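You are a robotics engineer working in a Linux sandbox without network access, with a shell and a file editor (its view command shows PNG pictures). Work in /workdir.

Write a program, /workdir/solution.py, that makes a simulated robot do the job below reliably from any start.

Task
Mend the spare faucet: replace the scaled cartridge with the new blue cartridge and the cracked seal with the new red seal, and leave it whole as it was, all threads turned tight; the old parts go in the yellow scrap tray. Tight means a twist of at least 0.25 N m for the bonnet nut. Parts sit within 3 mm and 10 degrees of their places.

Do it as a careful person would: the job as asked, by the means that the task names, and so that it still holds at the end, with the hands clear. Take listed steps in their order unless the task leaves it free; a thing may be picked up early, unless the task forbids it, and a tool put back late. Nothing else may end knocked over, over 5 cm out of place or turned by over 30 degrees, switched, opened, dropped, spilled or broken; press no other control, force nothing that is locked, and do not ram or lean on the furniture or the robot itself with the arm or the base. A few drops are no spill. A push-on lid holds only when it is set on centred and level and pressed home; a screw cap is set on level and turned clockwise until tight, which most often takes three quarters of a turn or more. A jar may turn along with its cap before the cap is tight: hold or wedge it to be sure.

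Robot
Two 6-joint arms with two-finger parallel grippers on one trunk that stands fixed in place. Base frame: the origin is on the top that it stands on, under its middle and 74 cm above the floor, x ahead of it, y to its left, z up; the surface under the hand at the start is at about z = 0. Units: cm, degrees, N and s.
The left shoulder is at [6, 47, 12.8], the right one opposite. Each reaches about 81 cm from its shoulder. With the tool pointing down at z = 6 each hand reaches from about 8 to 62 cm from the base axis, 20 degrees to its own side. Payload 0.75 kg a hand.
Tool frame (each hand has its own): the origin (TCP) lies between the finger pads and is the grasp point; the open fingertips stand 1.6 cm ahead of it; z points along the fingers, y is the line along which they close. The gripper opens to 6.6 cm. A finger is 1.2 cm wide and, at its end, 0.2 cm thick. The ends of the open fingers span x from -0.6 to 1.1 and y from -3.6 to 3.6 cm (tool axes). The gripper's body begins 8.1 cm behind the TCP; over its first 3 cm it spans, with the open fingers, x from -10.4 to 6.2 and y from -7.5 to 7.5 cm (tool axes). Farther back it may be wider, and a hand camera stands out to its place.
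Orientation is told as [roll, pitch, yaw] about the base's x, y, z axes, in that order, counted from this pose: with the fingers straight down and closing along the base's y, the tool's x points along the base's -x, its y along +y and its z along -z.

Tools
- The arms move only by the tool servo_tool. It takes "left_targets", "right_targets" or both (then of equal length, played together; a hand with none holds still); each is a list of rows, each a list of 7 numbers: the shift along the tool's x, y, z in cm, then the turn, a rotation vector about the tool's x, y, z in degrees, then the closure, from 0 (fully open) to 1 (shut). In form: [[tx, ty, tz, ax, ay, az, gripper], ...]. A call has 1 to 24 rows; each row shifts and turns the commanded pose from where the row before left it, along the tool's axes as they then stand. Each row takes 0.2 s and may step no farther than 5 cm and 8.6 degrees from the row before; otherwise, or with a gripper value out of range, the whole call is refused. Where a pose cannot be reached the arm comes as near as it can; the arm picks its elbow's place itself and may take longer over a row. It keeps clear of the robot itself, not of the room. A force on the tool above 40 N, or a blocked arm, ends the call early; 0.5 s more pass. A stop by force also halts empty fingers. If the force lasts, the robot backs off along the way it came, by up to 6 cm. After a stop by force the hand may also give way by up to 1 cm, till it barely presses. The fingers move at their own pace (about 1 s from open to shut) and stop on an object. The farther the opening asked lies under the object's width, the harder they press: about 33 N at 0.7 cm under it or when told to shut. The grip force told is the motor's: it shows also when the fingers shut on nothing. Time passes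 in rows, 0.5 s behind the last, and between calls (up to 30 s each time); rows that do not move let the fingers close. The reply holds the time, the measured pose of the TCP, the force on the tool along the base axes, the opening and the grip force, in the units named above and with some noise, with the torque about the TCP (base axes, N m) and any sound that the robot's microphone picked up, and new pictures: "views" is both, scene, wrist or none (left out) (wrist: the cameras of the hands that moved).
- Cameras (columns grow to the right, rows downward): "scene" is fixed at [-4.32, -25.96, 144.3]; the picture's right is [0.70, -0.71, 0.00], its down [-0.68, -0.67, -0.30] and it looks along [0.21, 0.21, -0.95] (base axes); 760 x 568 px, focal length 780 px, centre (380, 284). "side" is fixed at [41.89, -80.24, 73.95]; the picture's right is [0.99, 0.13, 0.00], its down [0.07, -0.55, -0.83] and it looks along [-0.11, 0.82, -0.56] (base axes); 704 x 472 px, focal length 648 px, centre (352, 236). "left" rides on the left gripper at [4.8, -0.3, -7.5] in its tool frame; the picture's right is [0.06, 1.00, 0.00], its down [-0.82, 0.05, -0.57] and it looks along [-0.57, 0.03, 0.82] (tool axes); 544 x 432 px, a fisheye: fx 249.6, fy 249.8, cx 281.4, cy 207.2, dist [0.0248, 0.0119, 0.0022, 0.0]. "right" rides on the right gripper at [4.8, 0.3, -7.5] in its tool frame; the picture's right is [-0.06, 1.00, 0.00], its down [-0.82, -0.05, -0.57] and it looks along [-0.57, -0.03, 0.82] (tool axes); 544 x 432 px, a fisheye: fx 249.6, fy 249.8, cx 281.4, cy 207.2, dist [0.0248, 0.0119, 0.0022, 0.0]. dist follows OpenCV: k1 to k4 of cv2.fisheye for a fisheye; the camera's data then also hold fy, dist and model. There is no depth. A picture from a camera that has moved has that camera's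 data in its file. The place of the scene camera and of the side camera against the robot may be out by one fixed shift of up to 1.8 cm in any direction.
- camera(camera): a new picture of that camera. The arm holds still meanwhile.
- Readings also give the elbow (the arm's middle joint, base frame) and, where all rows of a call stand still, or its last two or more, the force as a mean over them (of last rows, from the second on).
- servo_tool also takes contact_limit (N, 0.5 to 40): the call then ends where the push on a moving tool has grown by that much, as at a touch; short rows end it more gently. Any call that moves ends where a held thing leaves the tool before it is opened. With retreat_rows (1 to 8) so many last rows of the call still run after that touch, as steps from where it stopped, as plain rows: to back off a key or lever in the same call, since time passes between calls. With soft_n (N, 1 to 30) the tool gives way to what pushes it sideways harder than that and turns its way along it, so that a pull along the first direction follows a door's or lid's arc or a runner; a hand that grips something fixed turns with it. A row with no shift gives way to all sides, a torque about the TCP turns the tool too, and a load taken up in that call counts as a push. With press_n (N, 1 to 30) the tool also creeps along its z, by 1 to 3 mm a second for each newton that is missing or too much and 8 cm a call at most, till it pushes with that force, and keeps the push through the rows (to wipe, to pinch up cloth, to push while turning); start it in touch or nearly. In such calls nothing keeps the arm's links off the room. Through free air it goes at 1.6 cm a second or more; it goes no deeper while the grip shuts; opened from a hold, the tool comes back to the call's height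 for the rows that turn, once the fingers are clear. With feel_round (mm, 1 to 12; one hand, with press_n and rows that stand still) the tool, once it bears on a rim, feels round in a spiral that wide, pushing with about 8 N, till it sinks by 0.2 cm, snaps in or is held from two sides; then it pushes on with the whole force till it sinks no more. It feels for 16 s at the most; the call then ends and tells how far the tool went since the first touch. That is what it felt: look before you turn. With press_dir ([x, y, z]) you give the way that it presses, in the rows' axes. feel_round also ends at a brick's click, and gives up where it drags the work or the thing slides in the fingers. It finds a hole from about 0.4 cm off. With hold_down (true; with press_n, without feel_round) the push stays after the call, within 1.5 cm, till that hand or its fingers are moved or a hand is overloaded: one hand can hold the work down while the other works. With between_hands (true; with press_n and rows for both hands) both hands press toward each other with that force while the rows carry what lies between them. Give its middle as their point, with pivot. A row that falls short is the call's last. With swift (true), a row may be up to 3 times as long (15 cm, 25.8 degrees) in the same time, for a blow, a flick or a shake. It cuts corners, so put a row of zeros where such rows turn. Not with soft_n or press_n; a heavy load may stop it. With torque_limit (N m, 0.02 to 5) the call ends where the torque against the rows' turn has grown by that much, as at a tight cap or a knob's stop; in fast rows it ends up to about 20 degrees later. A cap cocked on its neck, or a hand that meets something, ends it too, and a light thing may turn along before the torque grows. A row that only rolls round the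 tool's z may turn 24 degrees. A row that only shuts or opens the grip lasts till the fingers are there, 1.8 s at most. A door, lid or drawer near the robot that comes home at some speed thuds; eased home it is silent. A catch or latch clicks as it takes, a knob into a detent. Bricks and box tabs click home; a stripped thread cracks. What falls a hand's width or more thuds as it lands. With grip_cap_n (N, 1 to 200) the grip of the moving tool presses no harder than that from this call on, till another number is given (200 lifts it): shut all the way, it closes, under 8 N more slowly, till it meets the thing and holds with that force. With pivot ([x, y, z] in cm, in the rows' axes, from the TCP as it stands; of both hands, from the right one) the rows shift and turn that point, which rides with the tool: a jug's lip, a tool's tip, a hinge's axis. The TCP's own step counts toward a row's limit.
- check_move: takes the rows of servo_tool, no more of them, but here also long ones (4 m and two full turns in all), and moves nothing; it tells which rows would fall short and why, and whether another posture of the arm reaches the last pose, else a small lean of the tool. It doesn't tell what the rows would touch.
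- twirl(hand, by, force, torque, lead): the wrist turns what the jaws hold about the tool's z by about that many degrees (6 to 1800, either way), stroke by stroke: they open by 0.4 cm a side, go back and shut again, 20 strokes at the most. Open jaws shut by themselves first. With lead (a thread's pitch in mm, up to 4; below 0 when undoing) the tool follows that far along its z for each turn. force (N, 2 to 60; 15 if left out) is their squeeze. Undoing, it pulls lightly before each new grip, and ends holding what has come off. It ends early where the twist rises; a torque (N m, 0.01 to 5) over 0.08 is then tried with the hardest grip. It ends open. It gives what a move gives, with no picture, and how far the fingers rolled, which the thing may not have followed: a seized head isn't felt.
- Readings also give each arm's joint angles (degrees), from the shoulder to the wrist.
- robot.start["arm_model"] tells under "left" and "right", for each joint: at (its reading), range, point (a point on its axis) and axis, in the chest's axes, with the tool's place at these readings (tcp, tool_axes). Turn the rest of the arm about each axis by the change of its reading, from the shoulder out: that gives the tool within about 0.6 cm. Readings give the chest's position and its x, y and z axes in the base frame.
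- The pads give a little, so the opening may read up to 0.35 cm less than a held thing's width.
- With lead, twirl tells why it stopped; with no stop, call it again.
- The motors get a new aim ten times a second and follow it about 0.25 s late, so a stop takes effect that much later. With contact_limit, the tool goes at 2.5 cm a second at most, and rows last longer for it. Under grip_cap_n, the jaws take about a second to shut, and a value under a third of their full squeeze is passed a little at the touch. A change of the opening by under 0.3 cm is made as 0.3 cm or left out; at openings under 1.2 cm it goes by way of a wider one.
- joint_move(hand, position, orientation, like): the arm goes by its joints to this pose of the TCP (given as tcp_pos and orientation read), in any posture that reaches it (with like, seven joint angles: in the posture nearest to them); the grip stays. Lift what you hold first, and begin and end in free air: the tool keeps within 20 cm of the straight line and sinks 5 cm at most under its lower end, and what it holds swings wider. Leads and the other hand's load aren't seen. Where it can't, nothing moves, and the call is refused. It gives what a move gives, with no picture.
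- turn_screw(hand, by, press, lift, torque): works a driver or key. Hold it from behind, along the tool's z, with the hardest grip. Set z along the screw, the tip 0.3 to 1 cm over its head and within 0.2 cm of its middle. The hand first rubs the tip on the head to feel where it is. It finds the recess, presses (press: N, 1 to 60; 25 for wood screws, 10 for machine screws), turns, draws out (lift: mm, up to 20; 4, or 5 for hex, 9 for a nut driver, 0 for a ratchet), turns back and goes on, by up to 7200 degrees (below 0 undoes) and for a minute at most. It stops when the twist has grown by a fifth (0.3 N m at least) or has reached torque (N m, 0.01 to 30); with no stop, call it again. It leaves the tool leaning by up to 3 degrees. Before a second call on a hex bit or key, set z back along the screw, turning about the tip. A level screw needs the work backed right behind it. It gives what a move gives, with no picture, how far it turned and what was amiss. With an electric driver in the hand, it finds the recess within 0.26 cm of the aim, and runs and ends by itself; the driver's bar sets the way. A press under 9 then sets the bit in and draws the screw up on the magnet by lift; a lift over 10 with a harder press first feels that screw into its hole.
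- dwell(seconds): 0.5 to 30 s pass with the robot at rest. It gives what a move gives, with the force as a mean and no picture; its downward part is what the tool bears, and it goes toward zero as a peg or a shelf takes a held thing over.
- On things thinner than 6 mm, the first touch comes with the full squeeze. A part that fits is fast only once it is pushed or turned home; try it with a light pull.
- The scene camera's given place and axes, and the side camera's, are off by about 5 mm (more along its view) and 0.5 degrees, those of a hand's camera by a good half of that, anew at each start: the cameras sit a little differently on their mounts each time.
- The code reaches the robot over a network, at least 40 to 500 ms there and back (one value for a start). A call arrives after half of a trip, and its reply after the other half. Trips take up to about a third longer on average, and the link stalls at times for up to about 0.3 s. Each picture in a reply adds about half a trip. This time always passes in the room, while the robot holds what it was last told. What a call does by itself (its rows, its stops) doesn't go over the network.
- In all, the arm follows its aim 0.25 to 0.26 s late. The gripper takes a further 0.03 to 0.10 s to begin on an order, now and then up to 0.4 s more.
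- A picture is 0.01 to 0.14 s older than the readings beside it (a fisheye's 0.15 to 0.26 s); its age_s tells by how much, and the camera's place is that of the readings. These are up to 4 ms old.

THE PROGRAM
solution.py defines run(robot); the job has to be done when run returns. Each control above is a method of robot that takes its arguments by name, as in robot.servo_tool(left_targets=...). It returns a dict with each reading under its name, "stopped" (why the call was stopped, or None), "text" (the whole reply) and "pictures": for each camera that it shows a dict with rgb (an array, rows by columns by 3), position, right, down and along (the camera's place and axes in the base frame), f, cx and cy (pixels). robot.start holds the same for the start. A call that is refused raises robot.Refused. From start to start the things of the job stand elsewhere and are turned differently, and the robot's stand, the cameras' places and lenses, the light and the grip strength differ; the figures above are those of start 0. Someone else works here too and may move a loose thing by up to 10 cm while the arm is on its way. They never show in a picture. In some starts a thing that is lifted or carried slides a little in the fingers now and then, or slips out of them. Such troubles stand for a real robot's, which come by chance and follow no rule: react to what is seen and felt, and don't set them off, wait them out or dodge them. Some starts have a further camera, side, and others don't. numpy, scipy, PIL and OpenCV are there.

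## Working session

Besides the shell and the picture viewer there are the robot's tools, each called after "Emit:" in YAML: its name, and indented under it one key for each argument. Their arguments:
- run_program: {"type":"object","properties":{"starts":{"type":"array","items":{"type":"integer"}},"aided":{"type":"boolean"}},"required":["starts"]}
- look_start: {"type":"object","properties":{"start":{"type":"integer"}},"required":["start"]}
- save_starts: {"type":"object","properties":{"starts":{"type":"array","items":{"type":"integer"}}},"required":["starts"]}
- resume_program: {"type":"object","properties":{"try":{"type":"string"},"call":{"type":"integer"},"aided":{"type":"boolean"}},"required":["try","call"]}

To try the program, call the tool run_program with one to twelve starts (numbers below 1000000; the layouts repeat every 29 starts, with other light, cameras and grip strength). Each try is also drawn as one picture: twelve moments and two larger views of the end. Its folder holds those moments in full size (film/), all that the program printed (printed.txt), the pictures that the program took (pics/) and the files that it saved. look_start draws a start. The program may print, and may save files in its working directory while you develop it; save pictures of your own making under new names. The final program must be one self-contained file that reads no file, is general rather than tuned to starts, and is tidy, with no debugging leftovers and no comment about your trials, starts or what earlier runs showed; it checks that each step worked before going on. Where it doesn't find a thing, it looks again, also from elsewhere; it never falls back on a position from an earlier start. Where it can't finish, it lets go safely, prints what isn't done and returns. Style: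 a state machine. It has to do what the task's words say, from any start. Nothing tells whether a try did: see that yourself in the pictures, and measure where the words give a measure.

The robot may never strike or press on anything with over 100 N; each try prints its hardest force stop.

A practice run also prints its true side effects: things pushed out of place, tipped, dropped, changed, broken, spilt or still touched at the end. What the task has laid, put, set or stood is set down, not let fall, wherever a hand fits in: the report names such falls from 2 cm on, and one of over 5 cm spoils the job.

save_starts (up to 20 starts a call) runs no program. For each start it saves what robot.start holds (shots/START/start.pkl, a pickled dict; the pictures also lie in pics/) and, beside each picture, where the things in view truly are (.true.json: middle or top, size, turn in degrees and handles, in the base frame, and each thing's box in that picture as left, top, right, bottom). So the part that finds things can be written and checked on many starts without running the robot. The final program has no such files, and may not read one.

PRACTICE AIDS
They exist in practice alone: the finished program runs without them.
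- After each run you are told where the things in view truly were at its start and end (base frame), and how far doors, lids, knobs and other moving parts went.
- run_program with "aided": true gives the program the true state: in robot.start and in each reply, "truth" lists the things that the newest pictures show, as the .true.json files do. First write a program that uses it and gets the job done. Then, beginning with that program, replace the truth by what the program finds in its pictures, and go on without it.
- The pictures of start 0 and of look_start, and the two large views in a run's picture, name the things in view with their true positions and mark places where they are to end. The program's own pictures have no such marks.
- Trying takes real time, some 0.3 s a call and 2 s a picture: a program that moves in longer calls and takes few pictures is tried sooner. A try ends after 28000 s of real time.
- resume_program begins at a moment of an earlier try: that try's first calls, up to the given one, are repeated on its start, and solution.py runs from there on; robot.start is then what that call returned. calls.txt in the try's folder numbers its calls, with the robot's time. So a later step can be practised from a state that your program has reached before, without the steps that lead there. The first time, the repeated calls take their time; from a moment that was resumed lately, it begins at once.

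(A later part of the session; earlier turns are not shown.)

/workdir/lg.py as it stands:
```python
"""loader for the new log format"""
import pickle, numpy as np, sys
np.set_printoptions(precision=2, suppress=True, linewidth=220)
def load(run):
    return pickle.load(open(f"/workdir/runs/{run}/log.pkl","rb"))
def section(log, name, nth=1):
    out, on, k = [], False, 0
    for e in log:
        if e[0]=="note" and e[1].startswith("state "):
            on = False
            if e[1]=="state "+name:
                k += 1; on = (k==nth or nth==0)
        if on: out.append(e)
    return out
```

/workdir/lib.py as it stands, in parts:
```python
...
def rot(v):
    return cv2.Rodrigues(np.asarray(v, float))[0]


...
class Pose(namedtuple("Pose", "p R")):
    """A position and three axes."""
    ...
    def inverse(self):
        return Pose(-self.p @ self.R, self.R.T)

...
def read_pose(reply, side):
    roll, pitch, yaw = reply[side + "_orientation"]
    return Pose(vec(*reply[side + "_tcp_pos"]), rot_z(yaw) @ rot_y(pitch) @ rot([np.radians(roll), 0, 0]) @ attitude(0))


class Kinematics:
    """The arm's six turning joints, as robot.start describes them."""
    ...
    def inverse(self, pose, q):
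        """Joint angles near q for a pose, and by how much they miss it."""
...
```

```bash
cd /workdir && cat > fr.py <<'EOF'
from lg import *
from lib import *
def track(run):
    st, log = load(run)
    kin={s:Kinematics(st,s) for s in ("left","right")}
    def getq(r,s): return kin[s].inverse(read_pose(r,s), np.radians(r[s+"_joint angles"])[Kinematics.JOINTS])[0]
    q={s:getq(st,s) for s in kin}; cmd={s:read_pose(st,s) for s in kin}; c=dict(q)
    out=[]; state=""
    for e in log:
        if e[0]=="note" and e[1].startswith("state"): state=e[1][6:]
        if e[0]!="call": continue
        _,s,rows,opt,r,pose=e
        cs=[c[s]]
        for row in rows:
            cmd[s]=cmd[s]@Pose(np.array(row[:3]),rot(np.radians(row[3:6])))
            cs.append(kin[s].inverse(cmd[s],cs[-1])[0])
        qn=getq(r,s); odd=bool(r["stopped"]) or "press_n" in opt or "out of reach" in r["text"]
        out.append(dict(s=s,t=r["t"],state=state,q0=q[s],q1=qn,c=np.array(cs),odd=odd,opt=opt,r=r,pose=Pose(*pose),n=len(rows)))
        q[s]=qn; c[s]=cs[-1]
        if odd: cmd[s]=read_pose(r,s); c[s]=qn
    return out
if __name__=="__main__":
    T=track(sys.argv[1])
    for m in T:
        if m["state"] in sys.argv[2:]:
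            print("%6.1f"%m["t"],m["s"][0],"%2d"%m["n"],"dc",np.degrees(m["c"][-1]-m["c"][0]),"dq",np.degrees(m["q1"]-m["q0"]),"c-q",np.degrees(m["c"][-1]-m["q1"]),"z %.2f"%m["pose"].p[2],"ODD"*m["odd"],*m["opt"])
EOF
python3 fr.py 008_start20 fit_cartridge fit_seal | cut -c1-200
```

```text
 203.7 r  4 dc [ 0.95 -4.14 -7.09 -5.79  7.52  3.5 ] dq [ 0.67 -2.75 -6.25 -5.44  7.04  3.5 ] c-q [ 0.17 -0.89 -0.57 -0.29  0.22 -0.09] z 15.93  views
 205.1 r  4 dc [  2.58   3.07   8.43   1.23 -10.25  -2.45] dq [ 2.72  1.73  7.41  0.73 -9.75 -1.92] c-q [ 0.03  0.45  0.46  0.2  -0.28 -0.61] z 10.89  views
 206.4 r  3 dc [ 1.23  1.6   3.53  0.68 -4.97 -1.01] dq [ 1.25  1.47  3.51  0.61 -4.84 -1.04] c-q [ 0.01  0.58  0.48  0.27 -0.4  -0.58] z 8.20 
 207.6 r  1 dc [0. 0. 0. 0. 0. 0.] dq [ 0.06  0.18 -0.04  0.08  0.01 -0.4 ] c-q [-0.04  0.4   0.52  0.19 -0.42 -0.18] z 8.10  grip_cap_n
 209.6 r  7 dc [ 0.01 -3.61 -3.58 -0.98  5.19  2.4 ] dq [-0.03 -2.25 -2.61 -0.58  4.65  2.34] c-q [-0.01 -0.95 -0.45 -0.2   0.12 -0.12] z 10.99  views
 213.3 r 15 dc [ 10.81  -0.92 -14.18  -9.63  -6.77  78.44] dq [ 10.81  -2.39 -13.97  -9.83  -6.47  78.04] c-q [-0.    0.52 -0.66  0.   -0.18  0.27] z 19.84  views
 215.2 r  6 dc [ -0.27   9.59 -12.56   0.39   3.98   0.58] dq [ -0.02   9.84 -12.81   0.14   3.91   0.82] c-q [-0.25  0.27 -0.41  0.25 -0.11  0.03] z 19.03  views
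 216.5 r  3 dc [-0.15 -1.24  2.31  0.41 -1.94 -0.76] dq [-0.15 -0.04  1.45  0.39 -1.45 -0.42] c-q [-0.25 -0.93  0.45  0.27 -0.6  -0.3 ] z 18.31  contact_limit
 217.7 r  3 dc [ 0.    0.07  1.2   0.05 -1.27 -0.25] dq [-0.07  0.03  0.96  0.14 -1.16 -0.39] c-q [-0.17 -0.88  0.69  0.18 -0.71 -0.16] z 17.81  contact_limit
 219.3 r  3 dc [ 0.28  1.48  0.81  0.   -0.88 -0.18] dq [ 0.06  0.31  1.17  0.02 -1.16  0.07] c-q [ 0.05  0.28  0.33  0.16 -0.44 -0.41] z 16.91  contact_limit
 220.7 r  3 dc [ 0.   -1.18  1.44  0.22 -1.6  -0.32] dq [ 0.04 -0.08  1.62  0.12 -1.85 -0.66] c-q [ 0.   -0.82  0.15  0.26 -0.19 -0.08] z 16.17  contact_limit
 222.2 r  3 dc [ 0.    1.59  1.05  0.07 -1.21 -0.25] dq [ 0.04  0.14  0.47  0.07 -0.71 -0.01] c-q [-0.03  0.63  0.73  0.26 -0.69 -0.32] z 15.82  contact_limit
 223.2 r  2 dc [-0.28 -0.    0.    0.04 -0.   -0.  ] dq [-0.04 -0.02  0.05  0.1  -0.09 -0.18] c-q [-0.27  0.64  0.69  0.2  -0.6  -0.14] z 15.82  contact_limit
 224.0 r  1 dc [ 0.03 -0.09 -0.75 -0.    0.4  -0.  ] dq [-0.01  0.1  -0.21 -0.    0.22  0.1 ] c-q [-0.23  0.45  0.15  0.2  -0.42 -0.25] z 15.83 
 226.2 r  7 dc [0. 0. 0. 0. 0. 0.] dq [-0.03 -0.06  0.21  0.08 -0.35 -0.19] c-q [-0.2   0.5  -0.07  0.12 -0.07 -0.06] z 15.77 ODD press_n press_dir
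 227.0 r  1 dc [0. 0. 0. 0. 0. 0.] dq [-0.01  0.01 -0.03  0.    0.03 -0.01] c-q [ 0.01 -0.01  0.03 -0.   -0.03  0.01] z 15.78 
 228.8 r  1 dc [0. 0. 0. 0. 0. 0.] dq [ 0.02 -0.05  0.08 -0.04 -0.17  0.03] c-q [-0.01  0.04 -0.05  0.04  0.15 -0.02] z 15.79 
 230.8 r  7 dc [  3.72  -6.61   1.72 -11.08   1.54  32.89] dq [  3.49  -5.02   1.57 -10.65   1.62  32.56] c-q [ 0.22 -1.56  0.1  -0.39  0.06  0.3 ] z 18.86  views
 233.8 r 11 dc [-13.67 -32.05  54.49   0.47 -11.75  -0.98] dq [-13.41 -33.68  54.29   0.3  -11.49  -0.64] c-q [-0.04  0.08  0.31 -0.22 -0.19 -0.03] z 11.43  views
 235.4 r  4 dc [  2.32  -9.46   8.94  -4.36 -10.71  11.04] dq [  1.95  -8.82   9.13  -3.9  -11.01  10.66] c-q [ 0.34 -0.57  0.12 -0.69  0.11  0.35] z 11.60  views
 236.9 r  4 dc [ -0.78  12.21   2.85  -1.49 -13.71   1.06] dq [ -0.05  11.72   2.88  -1.87 -13.67   1.65] c-q [-0.4  -0.07  0.09 -0.32  0.07 -0.24] z 5.82  views
 238.3 r  3 dc [-0.75  6.06  0.48 -0.84 -6.58  0.02] dq [-0.7   5.85  0.33 -1.4  -6.32  0.66] c-q [-0.44  0.14  0.23  0.25 -0.18 -0.87] z 3.39 
 239.3 r  1 dc [-0.   -0.    0.13  1.1  -0.13 -0.77] dq [-0.06  0.22  0.28  0.89 -0.59 -0.85] c-q [-0.38 -0.07  0.08  0.45  0.28 -0.79] z 3.20 
 240.1 r  1 dc [ 0.31  0.   -0.94  0.17  0.81  0.68] dq [-0.02 -0.01 -0.3   0.97  0.63 -0.34] c-q [-0.05 -0.06 -0.57 -0.35  0.46  0.23] z 3.27 
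 241.8 r  1 dc [0. 0. 0. 0. 0. 0.] dq [-0.04  0.   -0.22  0.23  0.2  -0.16] c-q [-0.01 -0.06 -0.35 -0.58  0.26  0.39] z 3.35  grip_cap_n
 243.8 r  7 dc [ 0.03 -6.05 -2.6   1.41  7.43 -1.68] dq [ 0.09 -5.25 -2.4   0.63  7.46 -0.52] c-q [-0.07 -0.85 -0.55  0.2   0.24 -0.77] z 6.45  views
 246.9 r 12 dc [ 12.48  25.08 -54.76   3.46  30.67  -9.56] dq [ 12.08  24.24 -54.68   3.73  30.74 -10.1 ] c-q [ 0.33 -0.   -0.63 -0.06  0.17 -0.23] z 18.47  views
 248.9 r  6 dc [  0.23   8.21 -11.44   0.18   3.51   0.47] dq [  0.29   8.04 -11.21   0.15   3.36   0.14] c-q [ 0.27  0.16 -0.86 -0.03  0.31  0.1 ] z 18.11  views
 250.7 r  5 dc [-0.3   0.67  4.81  0.05 -5.22 -0.57] dq [-0.05  0.76  3.82  0.06 -4.98 -0.21] c-q [ 0.02  0.07  0.13 -0.04  0.07 -0.26] z 15.55  views
 251.6 r  1 dc [-0.07 -0.    0.17 -0.    0.46  0.57] dq [-0.02  0.21  0.21 -0.01  0.17  0.37] c-q [-0.03 -0.14  0.09 -0.03  0.36 -0.06] z 15.19 
 252.4 r  1 dc [-0.05  0.01 -1.09  0.01  0.53 -0.6 ] dq [ 0.02 -0.07 -0.08 -0.08  0.46 -0.6 ] c-q [-0.1  -0.07 -0.92  0.06  0.43 -0.07] z 15.26 
 253.1 r  1 dc [-0.08 -0.   -0.23  0.12 -0.48  0.59] dq [-0.05  0.06 -0.52  0.   -0.05  0.8 ] c-q [-0.13 -0.13 -0.63  0.17 -0.   -0.28] z 15.53 
 254.5 r  3 dc [-0.04 -1.34  2.64  0.12 -2.58 -0.49] dq [-0.08 -0.34  1.74  0.24 -2.31 -0.23] c-q [-0.09 -1.13  0.27  0.06 -0.27 -0.54] z 14.97  contact_limit
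 256.0 r  3 dc [-0.   1.6  0.7 -0.4 -0.9 -0. ] dq [ 0.11  0.18  0.44 -0.32 -0.81  0.07] c-q [-0.21  0.29  0.53 -0.03 -0.36 -0.62] z 14.62  contact_limit
 256.8 r  1 dc [ 0.08 -0.13 -0.74 -0.    0.35  0.21] dq [ 0.05  0.09 -0.07 -0.13  0.19  0.12] c-q [-0.19  0.06 -0.14  0.1  -0.19 -0.53] z 14.56 
 259.0 r  7 dc [0. 0. 0. 0. 0. 0.] dq [ 0.    0.01  0.49  0.02 -1.1  -0.11] c-q [-0.19  0.05 -0.63  0.08  0.91 -0.42] z 14.38 ODD press_n press_dir
 259.8 r  1 dc [0. 0. 0. 0. 0. 0.] dq [ 0.    0.    0.01  0.   -0.02 -0.  ] c-q [-0.   -0.   -0.01 -0.    0.02  0.  ] z 14.37 
 261.6 r  1 dc [0. 0. 0. 0. 0. 0.] dq [ 0.   -0.02  0.02 -0.   -0.1   0.  ] c-q [-0.    0.02 -0.03  0.    0.12 -0.  ] z 14.39 
 263.2 r  5 dc [-0.26 -4.78 -4.03  0.42  9.58 -0.43] dq [-0.27 -3.2  -3.79  0.34  9.19 -0.52] c-q [ 0.01 -1.56 -0.27  0.09  0.51  0.09] z 18.63  views
 265.3 r  6 dc [ 0.33  4.66 -0.23 -0.44 -4.56  0.38] dq [-0.07  3.46  0.16 -0.15 -4.02 -0.13] c-q [ 0.42 -0.36 -0.66 -0.2  -0.03  0.6 ] z 15.89  views
 266.4 r  1 dc [0. 0. 0. 0. 0. 0.] dq [-0.02 -0.02  0.01  0.   -0.28 -0.03] c-q [ 0.44 -0.33 -0.66 -0.2   0.25  0.63] z 15.90  grip_cap_n
 267.1 r  1 dc [ 0.29 -0.01  1.51 -0.   -1.33  0.47] dq [ 0.29  0.01  0.67 -0.01 -1.    0.83] c-q [ 0.44 -0.36  0.18 -0.2  -0.09  0.27] z 15.58 
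 268.3 r  3 dc [ 0.    0.41  1.08 -0.   -1.5  -0.59] dq [ 0.07  0.03  0.79 -0.09 -1.72 -0.1 ] c-q [ 0.37  0.02  0.47 -0.11  0.13 -0.22] z 15.25  contact_limit
 269.3 r  2 dc [-0.3  -0.    0.01  0.42  0.39 -0.  ] dq [ 0.01  0.02  0.09  0.27 -0.11 -0.22] c-q [ 0.06  0.    0.38  0.05  0.64 -0.01] z 15.19  contact_limit
 270.1 r  1 dc [ 0.08 -0.19 -0.19 -0.01 -0.33  0.04] dq [-0.02 -0.01  0.01  0.01 -0.   -0.02] c-q [ 0.16 -0.18  0.18  0.04  0.32  0.05] z 15.19 
 272.1 r  7 dc [0. 0. 0. 0. 0. 0.] dq [ 0.12 -0.06  1.31 -0.08 -2.64 -0.16] c-q [ 0.04 -0.13 -1.13  0.11  2.96  0.21] z 14.74 ODD press_n press_dir
 273.3 r  3 dc [-0.   -1.33 -3.24  0.    3.72 -0.  ] dq [-0.02 -0.01 -1.89  0.37  4.2  -0.33] c-q [ 0.02 -1.32 -1.35 -0.37 -0.48  0.33] z 15.44 
 274.7 r  4 dc [-0.34 -4.24 -1.02 -0.42  6.18  0.35] dq [-0.52 -3.54 -1.38 -0.44  5.82  0.53] c-q [ 0.19 -2.02 -0.99 -0.34 -0.12  0.15] z 18.85  views
```

```bash
cd /workdir && for s in 17 20; do echo "--- $s"; awk '/###### lever_on 1/,/###### check/' runs/008_start$s/dbg.txt | grep -v -E "^  (marks|faucet|check|chose)" | cut -c1-190 | sed 's/  */ /g'; done
```

```text
--- 17
###### lever_on 1 t 467.9 #296
 loose lever 0.69 [-2.86 12.75 1.03] -60/11 moved [-0.1 0.21 -0.05] T [-2.98 12.9 -0.4 ] -59/11
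 loose lever 0.51 [-2.84 12.64 1.04] -59/11 moved [ 0.02 -0.11 0.01] T [-2.98 12.9 -0.4 ] -59/11
 settle [ 0.04 -0.03 0.02] [ 0.12 -0.18 -0.35]
== seized lever t 475.1 #301 l [-3.04 12.91 3.15] h-58 l31 w 2.66 F [-4.2, 5.4, 1.3] -0.03
 held lever 0.51 [-2.93 12.78 4.01] tilt 11.8 slid [ 0.07 0.01 -0.06] T [-3.12 12.97 2.6 ] -60/11
 held lever 0.58 [-1.88 3.87 17.18] tilt 0.2 slid [ 0.06 0. -0.08] T [-2.05 3.75 17.2 ] 1/1
 held lever 0.53 [-0.13 0.12 16.3 ] tilt 0.4 slid [ 0. 0.01 -0.01] T [-0.35 0. 16.3 ] 0/1
 centre 16.4 [-0.18 -0.01 16.31]
 settle [0.18 0.03 0.09] [-0.41 0.13 0.04]
 settle [-0.02 0.11 -0.28] [-0.03 0.06 0.08]
 settle [-0.02 0.1 -0.23] [-0.03 0.05 -0.12]
 held lever 0.57 [-0.01 -0.05 16.53] tilt 0.7 slid [ 0.04 -0.01 -0.04] T [-0.15 -0.05 16.5 ] 1/1
 centre 16.4 [-0.06 -0.17 16.54]
 settle [ 0.03 0.16 -0.14] [ 0.16 -0.65 -0.63]
 settle [ 0. -0.06 -0.04] [-0.6 -0.54 -0.29]
 settle [-0.07 -0.09 -0.04] [-0.79 -0.25 -0.36]
 held lever 0.54 [-0.09 -0. 16.03] tilt 0.5 slid [ 0.02 -0. -0.03] T [-0.15 -0.1 15.9 ] 0/1
 centre 16.4 [-0.09 -0.12 16.04]
 settle [0.1 0.14 0.36] [-0.44 0.11 -0.07]
 settle [ 0.17 -0.02 0.14] [-0.72 -0.47 0.04]
 settle [-0.06 0.14 0.02] [-0.07 0.02 -0.23]
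 held lever 0.54 [ 0.11 0.02 16.34] tilt 0.2 slid [ 0. -0. -0.] T [ 0.05 -0.1 16.3 ] 0/0
 sink [-0.01 0. -0.03]
 sink [-0.02 -0.02 -0.19]
 sink [-0.03 -0.01 -0.37]
== sunk lever t 495.3 #320 l [ 0.25 0.13 16.76] h0 l20 w 2.66 F [-1.2, 2.0, 3.9] -0.02
 held lever 0.58 [ 0.01 0.12 14.75] tilt 0.1 slid [ 0.04 0. -0.03] T [ 0.05 0.1 14.7 ] 0/1
 settle [-0.21 -0.25 0.25] [-0.99 -0.37 0.26]
 settle [0.35 0.11 0.17] [-0.68 -0.58 -0.13]
 settle [ 0.19 0.12 -0.02] [-0.55 -0.4 -0.06]
 settle [-0.07 0.1 0.14] [-0.32 -0.17 -0.11]
 sink [-0.12 -0.07 -0.33]
 sink [-0.12 -0.08 -0.33]
== tamped lever 26 t 511.7 #333 l [ 0.39 -0.52 18.86] h-62 l24 w 1.27 F [1.2, -2.3, 26.8] -0.02
 settle [-0.24 0.15 0.51] [-0.86 -0.65 0.26]
 settle [-0.15 0.06 0.5 ] [-0.62 0.18 -0.05]
 settle [-0.02 -0.11 0.46] [-0.58 -0.11 0.13]
 settle [ 0.16 -0.27 0.43] [-1.17 -0.5 0.18]
 sink [-0.02 0.18 -0.22]
 sink [-0.07 0.16 -0.2 ]
== tamped lever 30 t 523.9 #344 l [ 0.32 -0.61 18.82] h-63 l25 w 1.28 F [1.3, -2.7, 30.7] -0.04
 settle [-0.1 0.27 1.07] [-1.3 -1.08 -1.22]
 settle [-0.08 0.25 1.08] [-0.87 -0.81 -0.45]
 settle [-0.1 0.03 0.96] [-0.91 -0.71 -0.28]
 TEXT #350 ['stopped in row 1 (left hand): the held thing left the tool; the commanded pose is now the measured one']
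TROUBLE lever_on the left hand was held up
###### lever_on 2 t 531.2 #350
 settle [-0.13 0.09 -0.45] [ 0.12 -0.32 -0.11]
 settle [-0.07 0.19 -0.12] [-0.05 -0.22 -0.47]
 settle [-0.05 -0. 0.43] [-0.31 -0.13 -0.25]
 settle [ 0.09 -0.08 0.37] [-0.54 -0.34 -0.01]
 sink [-0.04 0.14 -0.36]
 sink [-0.02 0.09 -0.31]
 TEXT #359 ['heard: snap']
== tamped lever 26 t 541.0 #359 l [ 0.17 -0.22 18.89] h-63 l24 w 1.26 F [-0.4, 0.8, 26.6] -0.01
 gauge lever 0.40 [-0.01 -0.03 14.61] tilt 0.2 T [ 0.05 0.06 14.6 ] 3/0
###### check 1 t 543.6 #361
--- 20
###### lever_on 1 t 469.8 #293
 loose lever 0.65 [-4.54 11.46 1.09] -64/11 moved [0.05 0.17 0.09] T [-4.62 11.52 -0.4 ] -62/11
 loose lever 0.50 [-4.48 11.39 1.15] -64/11 moved [ 0.06 -0.07 0.06] T [-4.62 11.52 -0.4 ] -62/11
 settle [-0.03 0.03 -0.05] [-0.24 0.23 0.41]
== seized lever t 476.3 #298 l [-4.77 11.52 3.25] h-64 l30 w 2.7 F [-2.8, 3.5, 1.2] -0.02
 held lever 0.57 [-4.58 11.38 4.42] tilt 12.1 slid [ 0.01 -0.01 -0.22] T [-4.72 11.52 2.7 ] -62/12
 held lever 0.55 [-1.54 3.88 17.12] tilt 0.1 slid [ 0.02 0.01 -0.02] T [-1.55 3.91 17. ] 2/1
 held lever 0.61 [ 0.35 0.22 16.41] tilt 0.6 slid [-0.03 0. 0.02] T [ 0.25 0.15 16.3 ] 1/1
 centre 16.4 [ 0.29 0.14 16.42]
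 settle [-0.28 -0.14 -0.02] [-0.28 0.5 -0.73]
 settle [-0.13 0.19 -0.3 ] [ 0.18 -0.01 0.23]
 settle [-0.08 -0.01 -0.17] [-0.4 -0.19 -0.36]
 held lever 0.57 [ 0.13 0.18 16.57] tilt 0.6 slid [ 0. 0. -0.01] T [ 0.05 0.15 16.5 ] 1/1
 centre 16.4 [ 0.1 0.11 16.58]
 settle [-0.1 -0.09 -0.18] [-0.62 -0.13 -0.78]
 settle [0.03 0.08 0.62] [-0.52 -0.03 0.35]
 settle [ 0.13 -0.05 0.29] [-0.53 -0.33 -0.05]
 held lever 0.52 [-0.09 0.14 16.39] tilt 0.3 slid [-0.01 -0. -0. ] T [-0.15 0.05 16.3 ] 1/1
 centre 16.4 [-0.1 0.05 16.4 ]
 settle [ 0.1 -0.04 -0. ] [-0.32 -0.01 -0.25]
 settle [-0.05 0.28 -0.34] [0.54 0.26 0.23]
 settle [-0.02 0.07 -0.18] [ 0.24 -0.13 -0.16]
 held lever 0.55 [ 0.1 0.07 16.5 ] tilt 0.2 slid [-0. -0. 0.01] T [ 0.05 0.05 16.4 ] 1/1
 sink [-0.02 0.03 -0.05]
 sink [-0.03 0.02 -0.07]
 sink [-0.04 0.05 -0.37]
== sunk lever t 497.2 #317 l [ 0.21 0.05 16.76] h-2 l18 w 2.68 F [-2.2, 5.8, 1.0] -0.06
 held lever 0.56 [ 0.05 0.05 14.73] tilt 0.4 slid [-0.01 0. 0.01] T [ 0.05 0. 14.7 ] 0/0
 settle [-0.32 -0.24 0.27] [-0.54 -0.65 0.14]
 settle [-0.25 -0.23 0.25] [-0.84 -0.06 -0.39]
 settle [-0.13 -0.18 0.14] [-0.8 -0.14 -0.16]
 settle [ 0.62 0.43 -0.28] [ 0.12 -0.42 0.98]
 sink [-0.05 0.1 -0.31]
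 sink [-0.05 0.08 -0.31]
== tamped lever 26 t 514.8 #331 l [ 0.43 -0.7 18.81] h-63 l24 w 1.27 F [2.0, -4.0, 24.1] -0.01
 settle [-0.44 0.04 0.5 ] [-1.19 -0.76 0.05]
 settle [-0.41 0.04 0.5 ] [-0.33 -0.02 -0.55]
 settle [0.06 0.09 0.5 ] [-0.47 -0.19 0.28]
 settle [0.61 0.03 0.18] [-0.88 -0.71 0.38]
 sink [-0.01 0.14 -0.28]
 sink [-0.06 0.09 -0.23]
== tamped lever 30 t 527.0 #342 l [ 0.41 -0.73 18.78] h-63 l25 w 1.25 F [1.9, -4.4, 29.3] 0.03
 settle [-0.18 0.34 0.86] [-0.38 -1.19 -0.95]
 settle [-0.13 0.36 0.83] [-0.54 -0.2 0.11]
 settle [-0.08 -0.01 0.64] [-0.66 0.04 -0.29]
 settle [-0.07 -0.28 0.13] [-1.25 -0.34 0.15]
 TEXT #349 ['stopped in row 1 (left hand): the held thing left the tool; the commanded pose is now the measured one']
TROUBLE lever_on the left hand was held up
###### lever_on 2 t 534.4 #349
 settle [ 0.12 0.04 -0.4 ] [-0.21 -0.29 -0.25]
 settle [ 0.03 -0.05 -0.06] [-0.2 -0.29 0.34]
 sink [-0.08 -0.01 -0.3 ]
 sink [-0.08 0.02 -0.29]
== tamped lever 26 t 542.7 #356 l [ 0.45 -0.71 18.8 ] h-63 l24 w 1.27 F [2.5, -4.1, 28.0] 0.01
 settle [-0.14 0.37 0.96] [-1.07 -1.26 -0.52]
 settle [-0.06 0.36 0.91] [-0.64 0.12 -0.08]
 settle [-0.05 -0.06 0.69] [-0.64 -0.09 0.08]
 settle [-0.01 -0.36 0.34] [-1.27 -0.4 -0.11]
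 TEXT #363 ['stopped in row 1 (left hand): the held thing left the tool; the commanded pose is now the measured one']
TROUBLE lever_on the left hand was held up
###### lever_on 3 t 550.8 #363
 settle [-0.16 -0.04 -0.41] [-0.22 -0. -0.16]
 settle [ 0.04 0.13 -0.05] [ 0.04 -0.3 -0.33]
 settle [-0.02 0.04 0.02] [-0.22 -0. 0.24]
 sink [-0.15 -0.01 -0.3 ]
 sink [-0.15 -0.03 -0.29]
== tamped lever 26 t 559.3 #371 l [ 0.44 -0.5 18.81] h-63 l24 w 1.31 F [1.4, -3.6, 26.1] 0.02
 settle [-0.4 0.19 0.52] [-1.14 -0.14 -0.23]
 settle [-0.31 -0.14 0.53] [-0.79 -0.38 -0.1 ]
 settle [-0.27 -0.3 0.49] [-0.47 -0.12 -0.14]
 settle [1.28 0.27 0.38] [-0.89 -0.64 0.97]
 sink [ 0.07 0.22 -0.36]
== tamped lever 30 t 570.7 #381 l [ 0.39 -1.03 18.78] h-64 l25 w 1.31 F [2.9, -3.0, 26.7] 0.03
 settle [-0.35 0.29 0.53] [-1.15 -0.6 -0.41]
 settle [-0.05 -0.12 0.51] [-0.97 -0.5 0.19]
 settle [-0.01 -0.16 0.52] [-0.79 -0.41 0.19]
 settle [ 0.08 -0.19 0.53] [-0.97 -0.5 -0.01]
 sink [ 0.24 0.21 -0.16]
 sink [ 0.26 0.18 -0.16]
 TEXT #392 ['heard: snap']
== tamped lever 30 t 583.4 #392 l [ 0.01 -0.67 18.82] h-64 l23 w 1.29 F [-0.5, 1.2, 34.7] 0.02
 gauge lever 0.46 [-0. 0.01 14.67] tilt 0.2 T [-0.05 0.11 14.6 ] 2/0
###### check 1 t 586.0 #394
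```

```bash
cd /workdir && python3 - <<'EOF' | cut -c1-230 | head -60
from fr import *
T=track("008_start20")
for m in T:
    if m["state"]=="lever_on" and m["t"]>496:
        r=m["r"]
        print("%6.1f"%m["t"],"%2d"%m["n"],"dc",np.degrees(m["c"][-1]-m["c"][0])[:5],"dq",np.degrees(m["q1"]-m["q0"])[:5],"c-q",np.degrees(m["c"][-1]-m["q1"])[:5],"p",m["pose"].p,"w",r["left_width"],r["left_wrist_force"][2],"ODD"*m["odd"],*m["opt"])
st,log=load("008_start20")
for e in section(log,"lever_on"):
    if e[0]=="call" and "press_n" in e[3]: print(e[4]["text"][:900]); break
EOF
```

```text
 496.4  2 dc [ 0.01  1.4   0.61  0.01 -0.61] dq [-0.08 -0.3   0.62  0.18 -0.79] c-q [-0.13 -1.33 -2.36 -0.27  0.75] p [ 0.22  0.02 16.75] w 2.68 9.3  contact_limit
 497.2  1 dc [ 0.   -0.35 -0.08  0.   -0.01] dq [-0.03  0.01 -0.05  0.08  0.14] c-q [-0.11 -1.69 -2.39 -0.35  0.6 ] p [ 0.21  0.05 16.76] w 2.68 1.0 
 499.4  7 dc [0. 0. 0. 0. 0.] dq [ 0.1  -0.19  0.43 -0.31 -0.55] c-q [-0.2  -1.5  -2.81 -0.03  1.15] p [ 0.23  0.02 16.72] w 2.68 8.4 ODD press_n press_dir
 500.2  1 dc [0. 0. 0. 0. 0.] dq [0. 0. 0. 0. 0.] c-q [0. 0. 0. 0. 0.] p [ 0.23  0.02 16.72] w 2.68 8.2 
 501.6  1 dc [0. 0. 0. 0. 0.] dq [-0.01  0.02 -0.1   0.06  0.2 ] c-q [ 0.01 -0.02  0.1  -0.06 -0.2 ] p [ 0.21  0.05 16.74] w 4.18 -1.5 
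 505.0 14 dc [ -6.28  -9.33   7.95  17.34 -11.65] dq [ -6.34  -7.94   8.46  17.4  -12.02] c-q [ 0.07 -1.41 -0.41 -0.12  0.17] p [ 0.2  -0.12 19.02] w 4.18 2.5  views
 506.8  1 dc [0. 0. 0. 0. 0.] dq [-0.38 -0.21  0.11  0.17 -0.09] c-q [ 0.45 -1.2  -0.51 -0.29  0.27] p [ 0.45  0.03 19.15] w 1.27 3.3  grip_cap_n
 507.6  1 dc [ 0.73  0.01 -0.47 -0.75  0.23] dq [ 0.43 -0.05  0.04 -1.    0.02] c-q [ 0.75 -1.15 -1.02 -0.04  0.48] p [ 0.38  0.02 19.17] w 1.29 -2.4 
 508.3  1 dc [ 0.22 -0.   -0.41  0.42  0.1 ] dq [ 0.09 -0.03 -0.17  0.15  0.19] c-q [ 0.88 -1.12 -1.27  0.23  0.39] p [ 0.26 -0.03 19.28] w 1.29 -0.5 
 509.3  1 dc [ 0.12  0.01 -0.21  0.23 -0.46] dq [ 0.73 -0.04 -0.59  0.8  -0.08] c-q [ 0.28 -1.08 -0.88 -0.34  0.01] p [-0.49 -0.63 19.7 ] w 1.27 -0.9 
 510.1  1 dc [-0.61 -0.    0.77 -0.55 -0.13] dq [-0.44 -0.03  0.36 -0.38 -0.32] c-q [ 0.11 -1.05 -0.47 -0.51  0.2 ] p [-0.02 -0.39 19.54] w 1.27 -0.6 
 511.3  3 dc [-0.17 -0.37  1.92 -0.19 -1.96] dq [-0.06 -0.14  1.26 -0.48 -1.42] c-q [ 0.01 -1.27  0.18 -0.22 -0.35] p [ 0.18 -0.3  19.03] w 1.29 5.3  contact_limit
 512.1  1 dc [ 0.    0.   -0.    0.44 -0.  ] dq [-0.08 -0.11  0.19  0.21 -0.18] c-q [ 0.09 -1.16 -0.01  0.01 -0.17] p [ 0.18 -0.28 19.03] w 1.29 6.1  contact_limit
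 512.8  1 dc [ 0.02 -0.   -0.44 -0.08  0.16] dq [ 0.01 -0.01 -0.   -0.    0.01] c-q [ 0.1  -1.15 -0.45 -0.07 -0.01] p [ 0.17 -0.28 19.04] w 1.27 -1.3 
 514.8  7 dc [0. 0. 0. 0. 0.] dq [-0.06 -1.98  4.63 -0.   -7.25] c-q [ 0.16  0.82 -5.07 -0.07  7.24] p [ 0.43 -0.7  18.81] w 1.27 24.1 ODD press_n press_dir
 516.0  3 dc [-0.   -0.93 -3.84  0.    3.91] dq [ 0.07  0.48 -1.56 -0.11  3.59] c-q [-0.07 -1.4  -2.27  0.11  0.33] p [ 0.17 -0.23 18.9 ] w 1.27 -3.2 
 517.6  5 dc [-0.16  2.94 -5.35  0.45  6.23] dq [-0.17  3.03 -4.98  0.67  6.04] c-q [-0.06 -1.5  -2.64 -0.12  0.51] p [ 0.16 -0.34 18.57] w 6.59 -4.6  views
 519.1  1 dc [0. 0. 0. 0. 0.] dq [-0.44  0.06 -0.62 -0.03  0.26] c-q [ 0.38 -1.55 -2.03 -0.1   0.25] p [ 0.59 -0.27 18.86] w 1.25 -1.5  grip_cap_n
 519.9  1 dc [ 0.74 -1.58  2.55 -0.47 -2.07] dq [ 0.23 -0.82  1.51 -0.58 -1.79] c-q [ 0.89 -2.32 -0.98  0.01 -0.03] p [ 0.56 -0.26 18.86] w 1.25 9.2 
 520.6  1 dc [ 0.3  -0.74  0.27  0.4   0.39] dq [ 0.39 -0.22  0.3   0.26  0.12] c-q [ 0.8  -2.83 -1.01  0.16  0.24] p [ 0.09 -0.31 18.86] w 1.27 5.4 
 521.4  1 dc [-0.31 -0.   -1.62  0.02  1.13] dq [ 0.45 -0.24 -0.37  0.17  1.21] c-q [ 0.05 -2.59 -2.26  0.01  0.15] p [-0.46 -0.25 19.18] w 1.25 -5.3 
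 522.2  1 dc [-0.55 -0.   -0.17 -0.41 -0.9 ] dq [-0.45 -0.05 -0.11  0.05 -0.54] c-q [-0.05 -2.54 -2.31 -0.45 -0.21] p [-0.01 -0.26 19.36] w 1.25 -3.3 
 523.4  3 dc [-0.06 -0.45  2.39 -0.25 -1.93] dq [-0.03  0.03  0.87 -0.24 -1.4 ] c-q [-0.08 -3.03 -0.79 -0.45 -0.74] p [ 0.16 -0.36 18.94] w 1.25 4.5  contact_limit
 524.2  1 dc [-0.03 -0.    0.    0.01 -0.  ] dq [ 0.02 -0.32  0.68 -0.26 -0.76] c-q [-0.13 -2.7  -1.48 -0.18  0.02] p [ 0.21 -0.31 18.89] w 1.25 3.9  contact_limit
 525.0  1 dc [ 0.08  0.   -0.11 -0.01 -0.  ] dq [ 0.02 -0.02 -0.01 -0.08  0.03] c-q [-0.08 -2.68 -1.58 -0.11 -0.01] p [ 0.21 -0.3  18.91] w 1.25 -0.2 
 527.0  7 dc [0. 0. 0. 0. 0.] dq [ 0.02 -2.12  4.71 -0.06 -7.39] c-q [-0.1  -0.57 -6.29 -0.05  7.38] p [ 0.41 -0.73 18.78] w 1.25 29.3 ODD press_n press_dir
 528.2  3 dc [-0.   -0.94 -3.81  0.    3.9 ] dq [-0.07  0.77 -2.06  0.21  3.89] c-q [ 0.07 -1.71 -1.75 -0.21  0.02] p [ 0.23 -0.36 18.88] w 1.25 0.5 
 529.5  4 dc [-0.29  2.87 -5.21  0.66  6.62] dq [-0.81  2.9  -4.47  0.42  6.28] c-q [ 0.6  -1.74 -2.48  0.02  0.36] p [ 0.7   0.07 18.32] w 6.59 -4.4  views
 531.1  1 dc [0. 0. 0. 0. 0.] dq [ 0.54  0.12 -0.22  0.45 -0.91] c-q [ 0.06 -1.86 -2.26 -0.43  1.27] p [ 0.34 -0.57 18.55] w 2.6 -0.6  grip_cap_n
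 531.8  1 dc [ 0.24 -1.53  1.66 -0.89 -0.69] dq [ 0.3  -0.22  0.34 -0.69 -0.41] c-q [ 0.   -3.18 -0.95 -0.63  1.  ] p [ 0.29 -0.59 18.58] w 2.58 6.0 
 532.6  1 dc [-0.3  -1.28  0.53  0.02  0.4 ] dq [ 0.02 -0.78  0.85 -0.44 -0.06] c-q [-0.33 -3.68 -1.27 -0.17  1.46] p [ 0.24 -0.22 18.77] w 2.56 0.5 
 533.4  1 dc [-0.07  0.04 -1.72  0.47  1.35] dq [-0.24 -0.07 -1.01  0.33  1.78] c-q [-0.16 -3.56 -1.97 -0.03  1.04] p [ 0.23  0.05 19.28] w 2.45 -2.9 
 534.4  1 dc [ 0.31 -0.   -0.09  0.13 -0.62] dq [-0.06 -0.47 -0.28  0.04  0.84] c-q [ 0.21 -3.1  -1.78  0.06 -0.42] p [ 0.16  0.28 19.79] w 1.27 2.3 ODD
 535.8  4 dc [ 0.36  0.    0.01  0.32 -1.24] dq [ 0.33 -0.02  0.05  0.07 -1.32] c-q [ 0.03  0.02 -0.03  0.25  0.07] p [ 0.05 -0.24 19.93] w 1.27 3.5  views
 536.8  1 dc [0. 0. 0. 0. 0.] dq [-0.    0.07 -0.09  0.    0.12] c-q [ 0.03 -0.05  0.06  0.25 -0.05] p [ 0.01 -0.25 19.82] w 1.27 4.4  grip_cap_n
 537.6  1 dc [-0.31  0.    1.17  0.   -1.13] dq [-0.24 -0.08  0.77  0.3  -0.69] c-q [-0.04  0.03  0.45 -0.05 -0.49] p [ 0.1  -0.16 19.48] w 1.27 4.3 
 538.8  3 dc [ 0.26 -0.84  1.59 -0.48 -1.86] dq [ 0.   -0.28  1.47 -0.26 -1.89] c-q [ 0.22 -0.53  0.58 -0.27 -0.46] p [ 0.21 -0.2  19.02] w 1.27 6.1  contact_limit
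 539.9  1 dc [ 0.04  1.41 -0.02 -0.    0.01] dq [ 0.1  -0.15  0.32 -0.26 -0.47] c-q [ 0.15  1.03  0.24 -0.01  0.01] p [ 0.21 -0.23 19.01] w 1.27 4.4  contact_limit
 540.7  1 dc [-0.   -0.39  0.01 -0.   -0.1 ] dq [ 0.01 -0.03  0.06 -0.   -0.03] c-q [ 0.15  0.67  0.19 -0.01 -0.05] p [ 0.2  -0.22 19.  ] w 1.27 6.3 
 542.7  7 dc [0. 0. 0. 0. 0.] dq [-0.02 -1.33  3.37  0.03 -5.85] c-q [ 0.17  1.99 -3.18 -0.05  5.8 ] p [ 0.45 -0.71 18.8 ] w 1.27 28.0 ODD press_n press_dir
 543.9  3 dc [ 0.   -0.87 -3.86 -0.    3.92] dq [ 0.05  0.9  -2.24 -0.18  4.05] c-q [-0.05 -1.76 -1.62  0.18 -0.13] p [ 0.28 -0.34 18.89] w 1.27 1.8 
 545.5  5 dc [-0.14  2.19 -4.03  0.4   5.34] dq [ 0.1   2.51 -3.24  0.47  5.42] c-q [-0.29 -2.09 -2.41  0.11 -0.2 ] p [-0.11 -0.1  18.01] w 6.59 -4.6  views
 547.0  1 dc [0. 0. 0. 0. 0.] dq [-0.28  0.21 -0.92  0.43 -0.69] c-q [-0.02 -2.29 -1.49 -0.32  0.49] p [ 0.25 -0.57 18.45] w 2.62 0.3  grip_cap_n
 547.8  1 dc [ 0.45 -2.05  2.41 -0.86 -1.18] dq [ 0.44 -0.81  1.38 -1.06 -1.56] c-q [-0.01 -3.53 -0.46 -0.12  0.88] p [ 0.17 -0.56 18.5 ] w 2.6 4.8 
 548.5  1 dc [-0.31 -1.19  0.23  0.56  0.45] dq [-0.32 -0.77  0.75  0.37  0.11] c-q [ 0.   -3.95 -0.99  0.08  1.21] p [ 0.17 -0.14 18.72] w 2.58 0.6 
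 549.3  1 dc [ 0.01  0.03 -1.55  0.17  1.26] dq [-0.08 -0.16 -0.58 -0.04  1.44] c-q [ 0.1  -3.76 -1.96  0.29  1.04] p [ 0.12  0.16 19.07] w 2.58 -7.7 
 550.8  1 dc [ 0.31  0.   -0.44  0.2  -0.74] dq [ 0.57 -0.51 -0.36  0.32  0.97] c-q [-0.17 -3.25 -2.03  0.17 -0.68] p [-0.56  0.11 19.66] w 1.31 -4.1 ODD
 552.2  4 dc [-0.62  0.93 -0.55 -0.34 -0.95] dq [-0.59  0.42 -0.71 -0.25 -0.91] c-q [-0.03  0.51  0.16 -0.1  -0.04] p [ 0.26 -0.14 19.83] w 1.31 2.7  views
 553.1  1 dc [0. 0. 0. 0. 0.] dq [-0.    0.    0.04 -0.   -0.04] c-q [-0.03  0.51  0.13 -0.1  -0.  ] p [ 0.26 -0.15 19.82] w 1.31 1.9  grip_cap_n
 553.9  1 dc [ 0.31 -0.    0.96  0.42 -0.86] dq [ 0.19  0.07  0.6   0.25 -0.77] c-q [ 0.1   0.43  0.49  0.07 -0.09] p [ 0.06 -0.32 19.46] w 1.31 5.2 
 554.7  1 dc [-0.3  -0.    0.04 -0.44  0.55] dq [-0.05 -0.04  0.18 -0.16 -0.04] c-q [-0.15  0.47  0.35 -0.21  0.5 ] p [ 0.12 -0.23 19.39] w 1.31 3.7 
 555.8  2 dc [ 0.   -1.35  1.75 -0.   -2.03] dq [-0.04 -0.16  1.04 -0.31 -1.18] c-q [-0.11 -0.72  1.06  0.1  -0.35] p [ 0.25 -0.18 19.01] w 1.31 7.0  contact_limit
 556.5  1 dc [ 0.    0.03 -0.    0.44 -0.  ] dq [-0.13 -0.18  0.33  0.33 -0.36] c-q [ 0.02 -0.52  0.72  0.21  0.  ] p [ 0.25 -0.16 19.  ] w 1.31 6.5  contact_limit
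 557.3  1 dc [-0.    0.   -0.25  0.    0.1 ] dq [ 0.01 -0.03  0.03 -0.    0.  ] c-q [ 0.01 -0.49  0.45  0.21  0.1 ] p [ 0.24 -0.15 19.01] w 1.31 1.3 
 559.3  7 dc [0. 0. 0. 0. 0.] dq [-0.02 -1.82  4.19 -0.01 -6.47] c-q [ 0.03  1.33 -3.74  0.22  6.57] p [ 0.44 -0.5  18.81] w 1.31 26.1 ODD press_n press_dir
 560.5  3 dc [-0.   -0.92 -3.85  0.    3.92] dq [-0.    0.5  -1.52  0.05  3.32] c-q [ 0.   -1.42 -2.33 -0.05  0.6 ] p [ 0.22 -0.09 18.89] w 1.31 -0.9 
 562.1  5 dc [ 0.33  2.89 -5.17 -0.23  5.78] dq [ 0.29  3.   -4.52 -0.09  5.82] c-q [ 0.04 -1.54 -2.97 -0.19  0.57] p [ 0.   -0.2  18.33] w 6.57 -4.4  views
 563.6  1 dc [0. 0. 0. 0. 0.] dq [-0.28  0.02 -0.81 -0.34 -0.31] c-q [ 0.32 -1.56 -2.16  0.15  0.88] p [ 0.51 -0.38 18.89] w 1.37 4.3  grip_cap_n
 564.4  1 dc [ 0.27 -1.61  2.46  0.79 -1.49] dq [-0.25 -0.89  1.43  0.51 -0.75] c-q [ 0.83 -2.28 -1.14  0.43  0.13] p [ 0.41 -0.05 18.88] w 1.39 8.9 
 565.2  1 dc [ 0.4  -0.69  0.25 -0.46 -0.44] dq [-0.   -0.63  0.98 -0.1  -0.75] c-q [ 1.24 -2.34 -1.87  0.07  0.45] p [ 0.37  0.11 18.92] w 1.37 6.0 
```

```bash
cd /workdir && for s in 3 23 6 17 26 20 15; do echo "--- $s"; awk '/###### dome_on 1/,/###### check/' runs/008_start$s/dbg.txt | grep -E "tamped|heard|== sunk|pressed|gauge" | cut -c1-130 | sed 's/  */ /g'; done
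```

```text
--- 3
== sunk dome t 550.4 #290 l [-0.03 0.23 13.31] h-55 l20 w 5.18 F [-1.6, 2.1, 2.3] -0.02
 TEXT #300 ['heard: snap']
== tamped dome 26 t 566.2 #300 l [ 0.33 -0.27 15.85] h-54 l22 w 2.99 F [-3.9, 6.4, 31.0] -0.05
 gauge dome 0.70 [-0.01 -0.01 9.92] tilt 0.0 T [0. 0.2 9.9] 6/0
== sunk lever t 590.1 #313 l [ 0.28 0.14 17.8 ] h0 l19 w 2.7 F [-1.3, 1.6, -1.8] -0.09
== pressed {'force': 8} t 593.0 #315 l [ 0.3 0.12 17.78] h0 l19 w 2.7 F [1.2, -4.0, 10.3] 0.03
== pressed {'force': 12, 'feel_round': 4} t 600.9 #317 l [ 0.17 0.23 16.69] h0 l21 w 2.7 F [0.0, -1.2, 4.4] -0.02
 TEXT #327 ['heard: snap']
== tamped lever 26 t 617.7 #327 l [ 0.51 -0.3 18.89] h-54 l24 w 1.3 F [1.1, 0.0, 27.5] -0.05
 gauge lever 0.40 [ 0. -0.03 14.68] tilt 0.2 T [ 0.05 0.1 14.6 ] 0/0
--- 23
== sunk dome t 555.2 #318 r [ 0.06 -0.01 13.19] h53 l20 w 5.18 F [-1.9, -4.2, 5.1] -0.02
 TEXT #332 ['heard: snap']
== tamped dome 26 t 572.9 #332 r [ 0.31 0.32 15.83] h52 l22 w 2.97 F [-5.1, -5.2, 31.2] 0.02
 gauge dome 0.55 [-0. -0. 9.9] tilt 0.1 T [0. 0. 9.9] -8/0
== sunk lever t 605.3 #355 r [ 0.16 -0.04 16.8 ] h0 l17 w 2.69 F [-2.8, -4.8, -1.0] 0.02
== tamped lever 26 t 623.4 #368 r [ 0.73 0.69 18.78] h52 l24 w 1.29 F [-0.3, 1.0, 26.6] -0.04
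== tamped lever 30 t 639.6 #380 r [ 0.91 0.79 18.71] h53 l24 w 1.34 F [-0.7, 0.1, 31.1] 0.06
 TEXT #386 ['heard: snap']
== tamped lever 30 t 649.8 #388 r [ 0.39 -0.1 20.05] h53 l21 w 1.34 F [-5.4, -8.6, -3.8] 0.01
 gauge lever 0.39 [-0.03 -0.01 14.75] tilt 0.5 T [ 0.05 -0.14 14.6 ] 3/1
--- 6
== sunk dome t 448.4 #317 l [-0.09 0.17 13.38] h-57 l20 w 5.15 F [-2.1, 1.4, 4.0] 0.0
 TEXT #329 ['heard: snap']
== tamped dome 26 t 462.0 #329 l [ 0.45 -0.64 15.78] h-56 l22 w 2.98 F [-1.6, 0.4, 26.3] 0.0
 gauge dome 0.65 [-0.01 -0.02 9.89] tilt 0.2 T [0. 0.1 9.9] 8/0
== sunk lever t 484.5 #346 l [-0. -0.01 17.92] h-1 l18 w 2.7 F [-0.8, -0.3, 7.2] 0.05
== pressed {'force': 8} t 486.7 #348 l [ 0.26 0.13 16.73] h-1 l19 w 2.67 F [0.4, -2.3, 14.8] 0.09
== tamped lever 26 t 500.9 #359 l [ 0.64 -0.63 18.8 ] h-56 l23 w 1.27 F [1.5, -2.5, 30.1] 0.05
 TEXT #369 ['heard: snap']
== tamped lever 30 t 512.3 #369 l [ 0.57 -0.58 18.87] h-56 l25 w 1.3 F [-1.5, 0.2, 30.7] 0.06
 gauge lever 0.43 [ 0.02 -0.01 14.64] tilt 0.3 T [ 0.05 0. 14.6 ] 0/0
--- 17
== sunk dome t 437.3 #269 l [ 0.07 0. 13.26] h-62 l19 w 5.16 F [-6.6, 13.0, 3.5] -0.06
== tamped dome 26 t 453.3 #283 l [ 0.28 -0.39 16. ] h-63 l24 w 2.94 F [-1.0, 1.3, 27.4] -0.04
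 TEXT #294 ['heard: snap']
== tamped dome 30 t 465.4 #294 l [ 0.29 -0.43 15.82] h-62 l24 w 2.98 F [-1.2, 0.9, 32.2] 0.06
 gauge dome 0.66 [-0.01 0.02 10. ] tilt 0.5 T [0. 0.1 9.9] -9/0
== sunk lever t 495.3 #320 l [ 0.25 0.13 16.76] h0 l20 w 2.66 F [-1.2, 2.0, 3.9] -0.02
== tamped lever 26 t 511.7 #333 l [ 0.39 -0.52 18.86] h-62 l24 w 1.27 F [1.2, -2.3, 26.8] -0.02
== tamped lever 30 t 523.9 #344 l [ 0.32 -0.61 18.82] h-63 l25 w 1.28 F [1.3, -2.7, 30.7] -0.04
 TEXT #359 ['heard: snap']
== tamped lever 26 t 541.0 #359 l [ 0.17 -0.22 18.89] h-63 l24 w 1.26 F [-0.4, 0.8, 26.6] -0.01
 gauge lever 0.40 [-0.01 -0.03 14.61] tilt 0.2 T [ 0.05 0.06 14.6 ] 3/0
--- 26
== sunk dome t 612.3 #367 l [ 0.16 0.16 13.34] h-63 l19 w 5.17 F [1.9, -3.4, 2.8] -0.03
 TEXT #377 ['heard: snap']
== tamped dome 26 t 626.2 #377 l [ 0.55 -0.73 15.76] h-63 l24 w 2.94 F [0.7, -2.0, 23.1] -0.01
 gauge dome 0.69 [-0.01 0.02 9.98] tilt 0.6 T [0.1 0.1 9.9] -3/0
== sunk lever t 662.1 #403 l [ 0.43 0.2 16.75] h0 l19 w 2.67 F [1.0, -4.8, 4.8] 0.0
 TEXT #413 ['heard: snap']
== tamped lever 26 t 678.1 #413 l [ 0.41 -0.25 18.87] h-62 l23 w 1.27 F [1.0, -1.3, 29.7] -0.02
 gauge lever 0.49 [ 0.02 -0.02 14.64] tilt 0.1 T [ 0.15 0.11 14.6 ] 2/0
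--- 20
== sunk dome t 450.8 #277 l [ 0.11 -0.13 13.37] h-63 l20 w 5.17 F [-2.5, 3.4, 8.8] -0.04
 TEXT #291 ['heard: snap']
== tamped dome 26 t 467.0 #291 l [ 0.39 -0.81 15.76] h-63 l23 w 2.94 F [0.9, -1.6, 26.3] -0.01
 gauge dome 0.71 [-0. -0.01 9.94] tilt 0.3 T [0. 0. 9.9] -3/0
== sunk lever t 497.2 #317 l [ 0.21 0.05 16.76] h-2 l18 w 2.68 F [-2.2, 5.8, 1.0] -0.06
== tamped lever 26 t 514.8 #331 l [ 0.43 -0.7 18.81] h-63 l24 w 1.27 F [2.0, -4.0, 24.1] -0.01
== tamped lever 30 t 527.0 #342 l [ 0.41 -0.73 18.78] h-63 l25 w 1.25 F [1.9, -4.4, 29.3] 0.03
== tamped lever 26 t 542.7 #356 l [ 0.45 -0.71 18.8 ] h-63 l24 w 1.27 F [2.5, -4.1, 28.0] 0.01
== tamped lever 26 t 559.3 #371 l [ 0.44 -0.5 18.81] h-63 l24 w 1.31 F [1.4, -3.6, 26.1] 0.02
== tamped lever 30 t 570.7 #381 l [ 0.39 -1.03 18.78] h-64 l25 w 1.31 F [2.9, -3.0, 26.7] 0.03
 TEXT #392 ['heard: snap']
== tamped lever 30 t 583.4 #392 l [ 0.01 -0.67 18.82] h-64 l23 w 1.29 F [-0.5, 1.2, 34.7] 0.02
 gauge lever 0.46 [-0. 0.01 14.67] tilt 0.2 T [-0.05 0.11 14.6 ] 2/0
--- 15
== sunk dome t 472.2 #299 l [ 0.01 0.19 13.34] h-51 l19 w 5.1 F [-3.4, 3.6, 4.0] 0.04
 TEXT #309 ['heard: snap']
== tamped dome 26 t 484.2 #309 l [ 0.45 -0.38 15.78] h-51 l23 w 3.0 F [0.6, 1.9, 29.0] -0.03
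 gauge dome 0.78 [-0.01 -0.01 9.93] tilt 0.1 T [0. 0.3 9.9] -4/0
```

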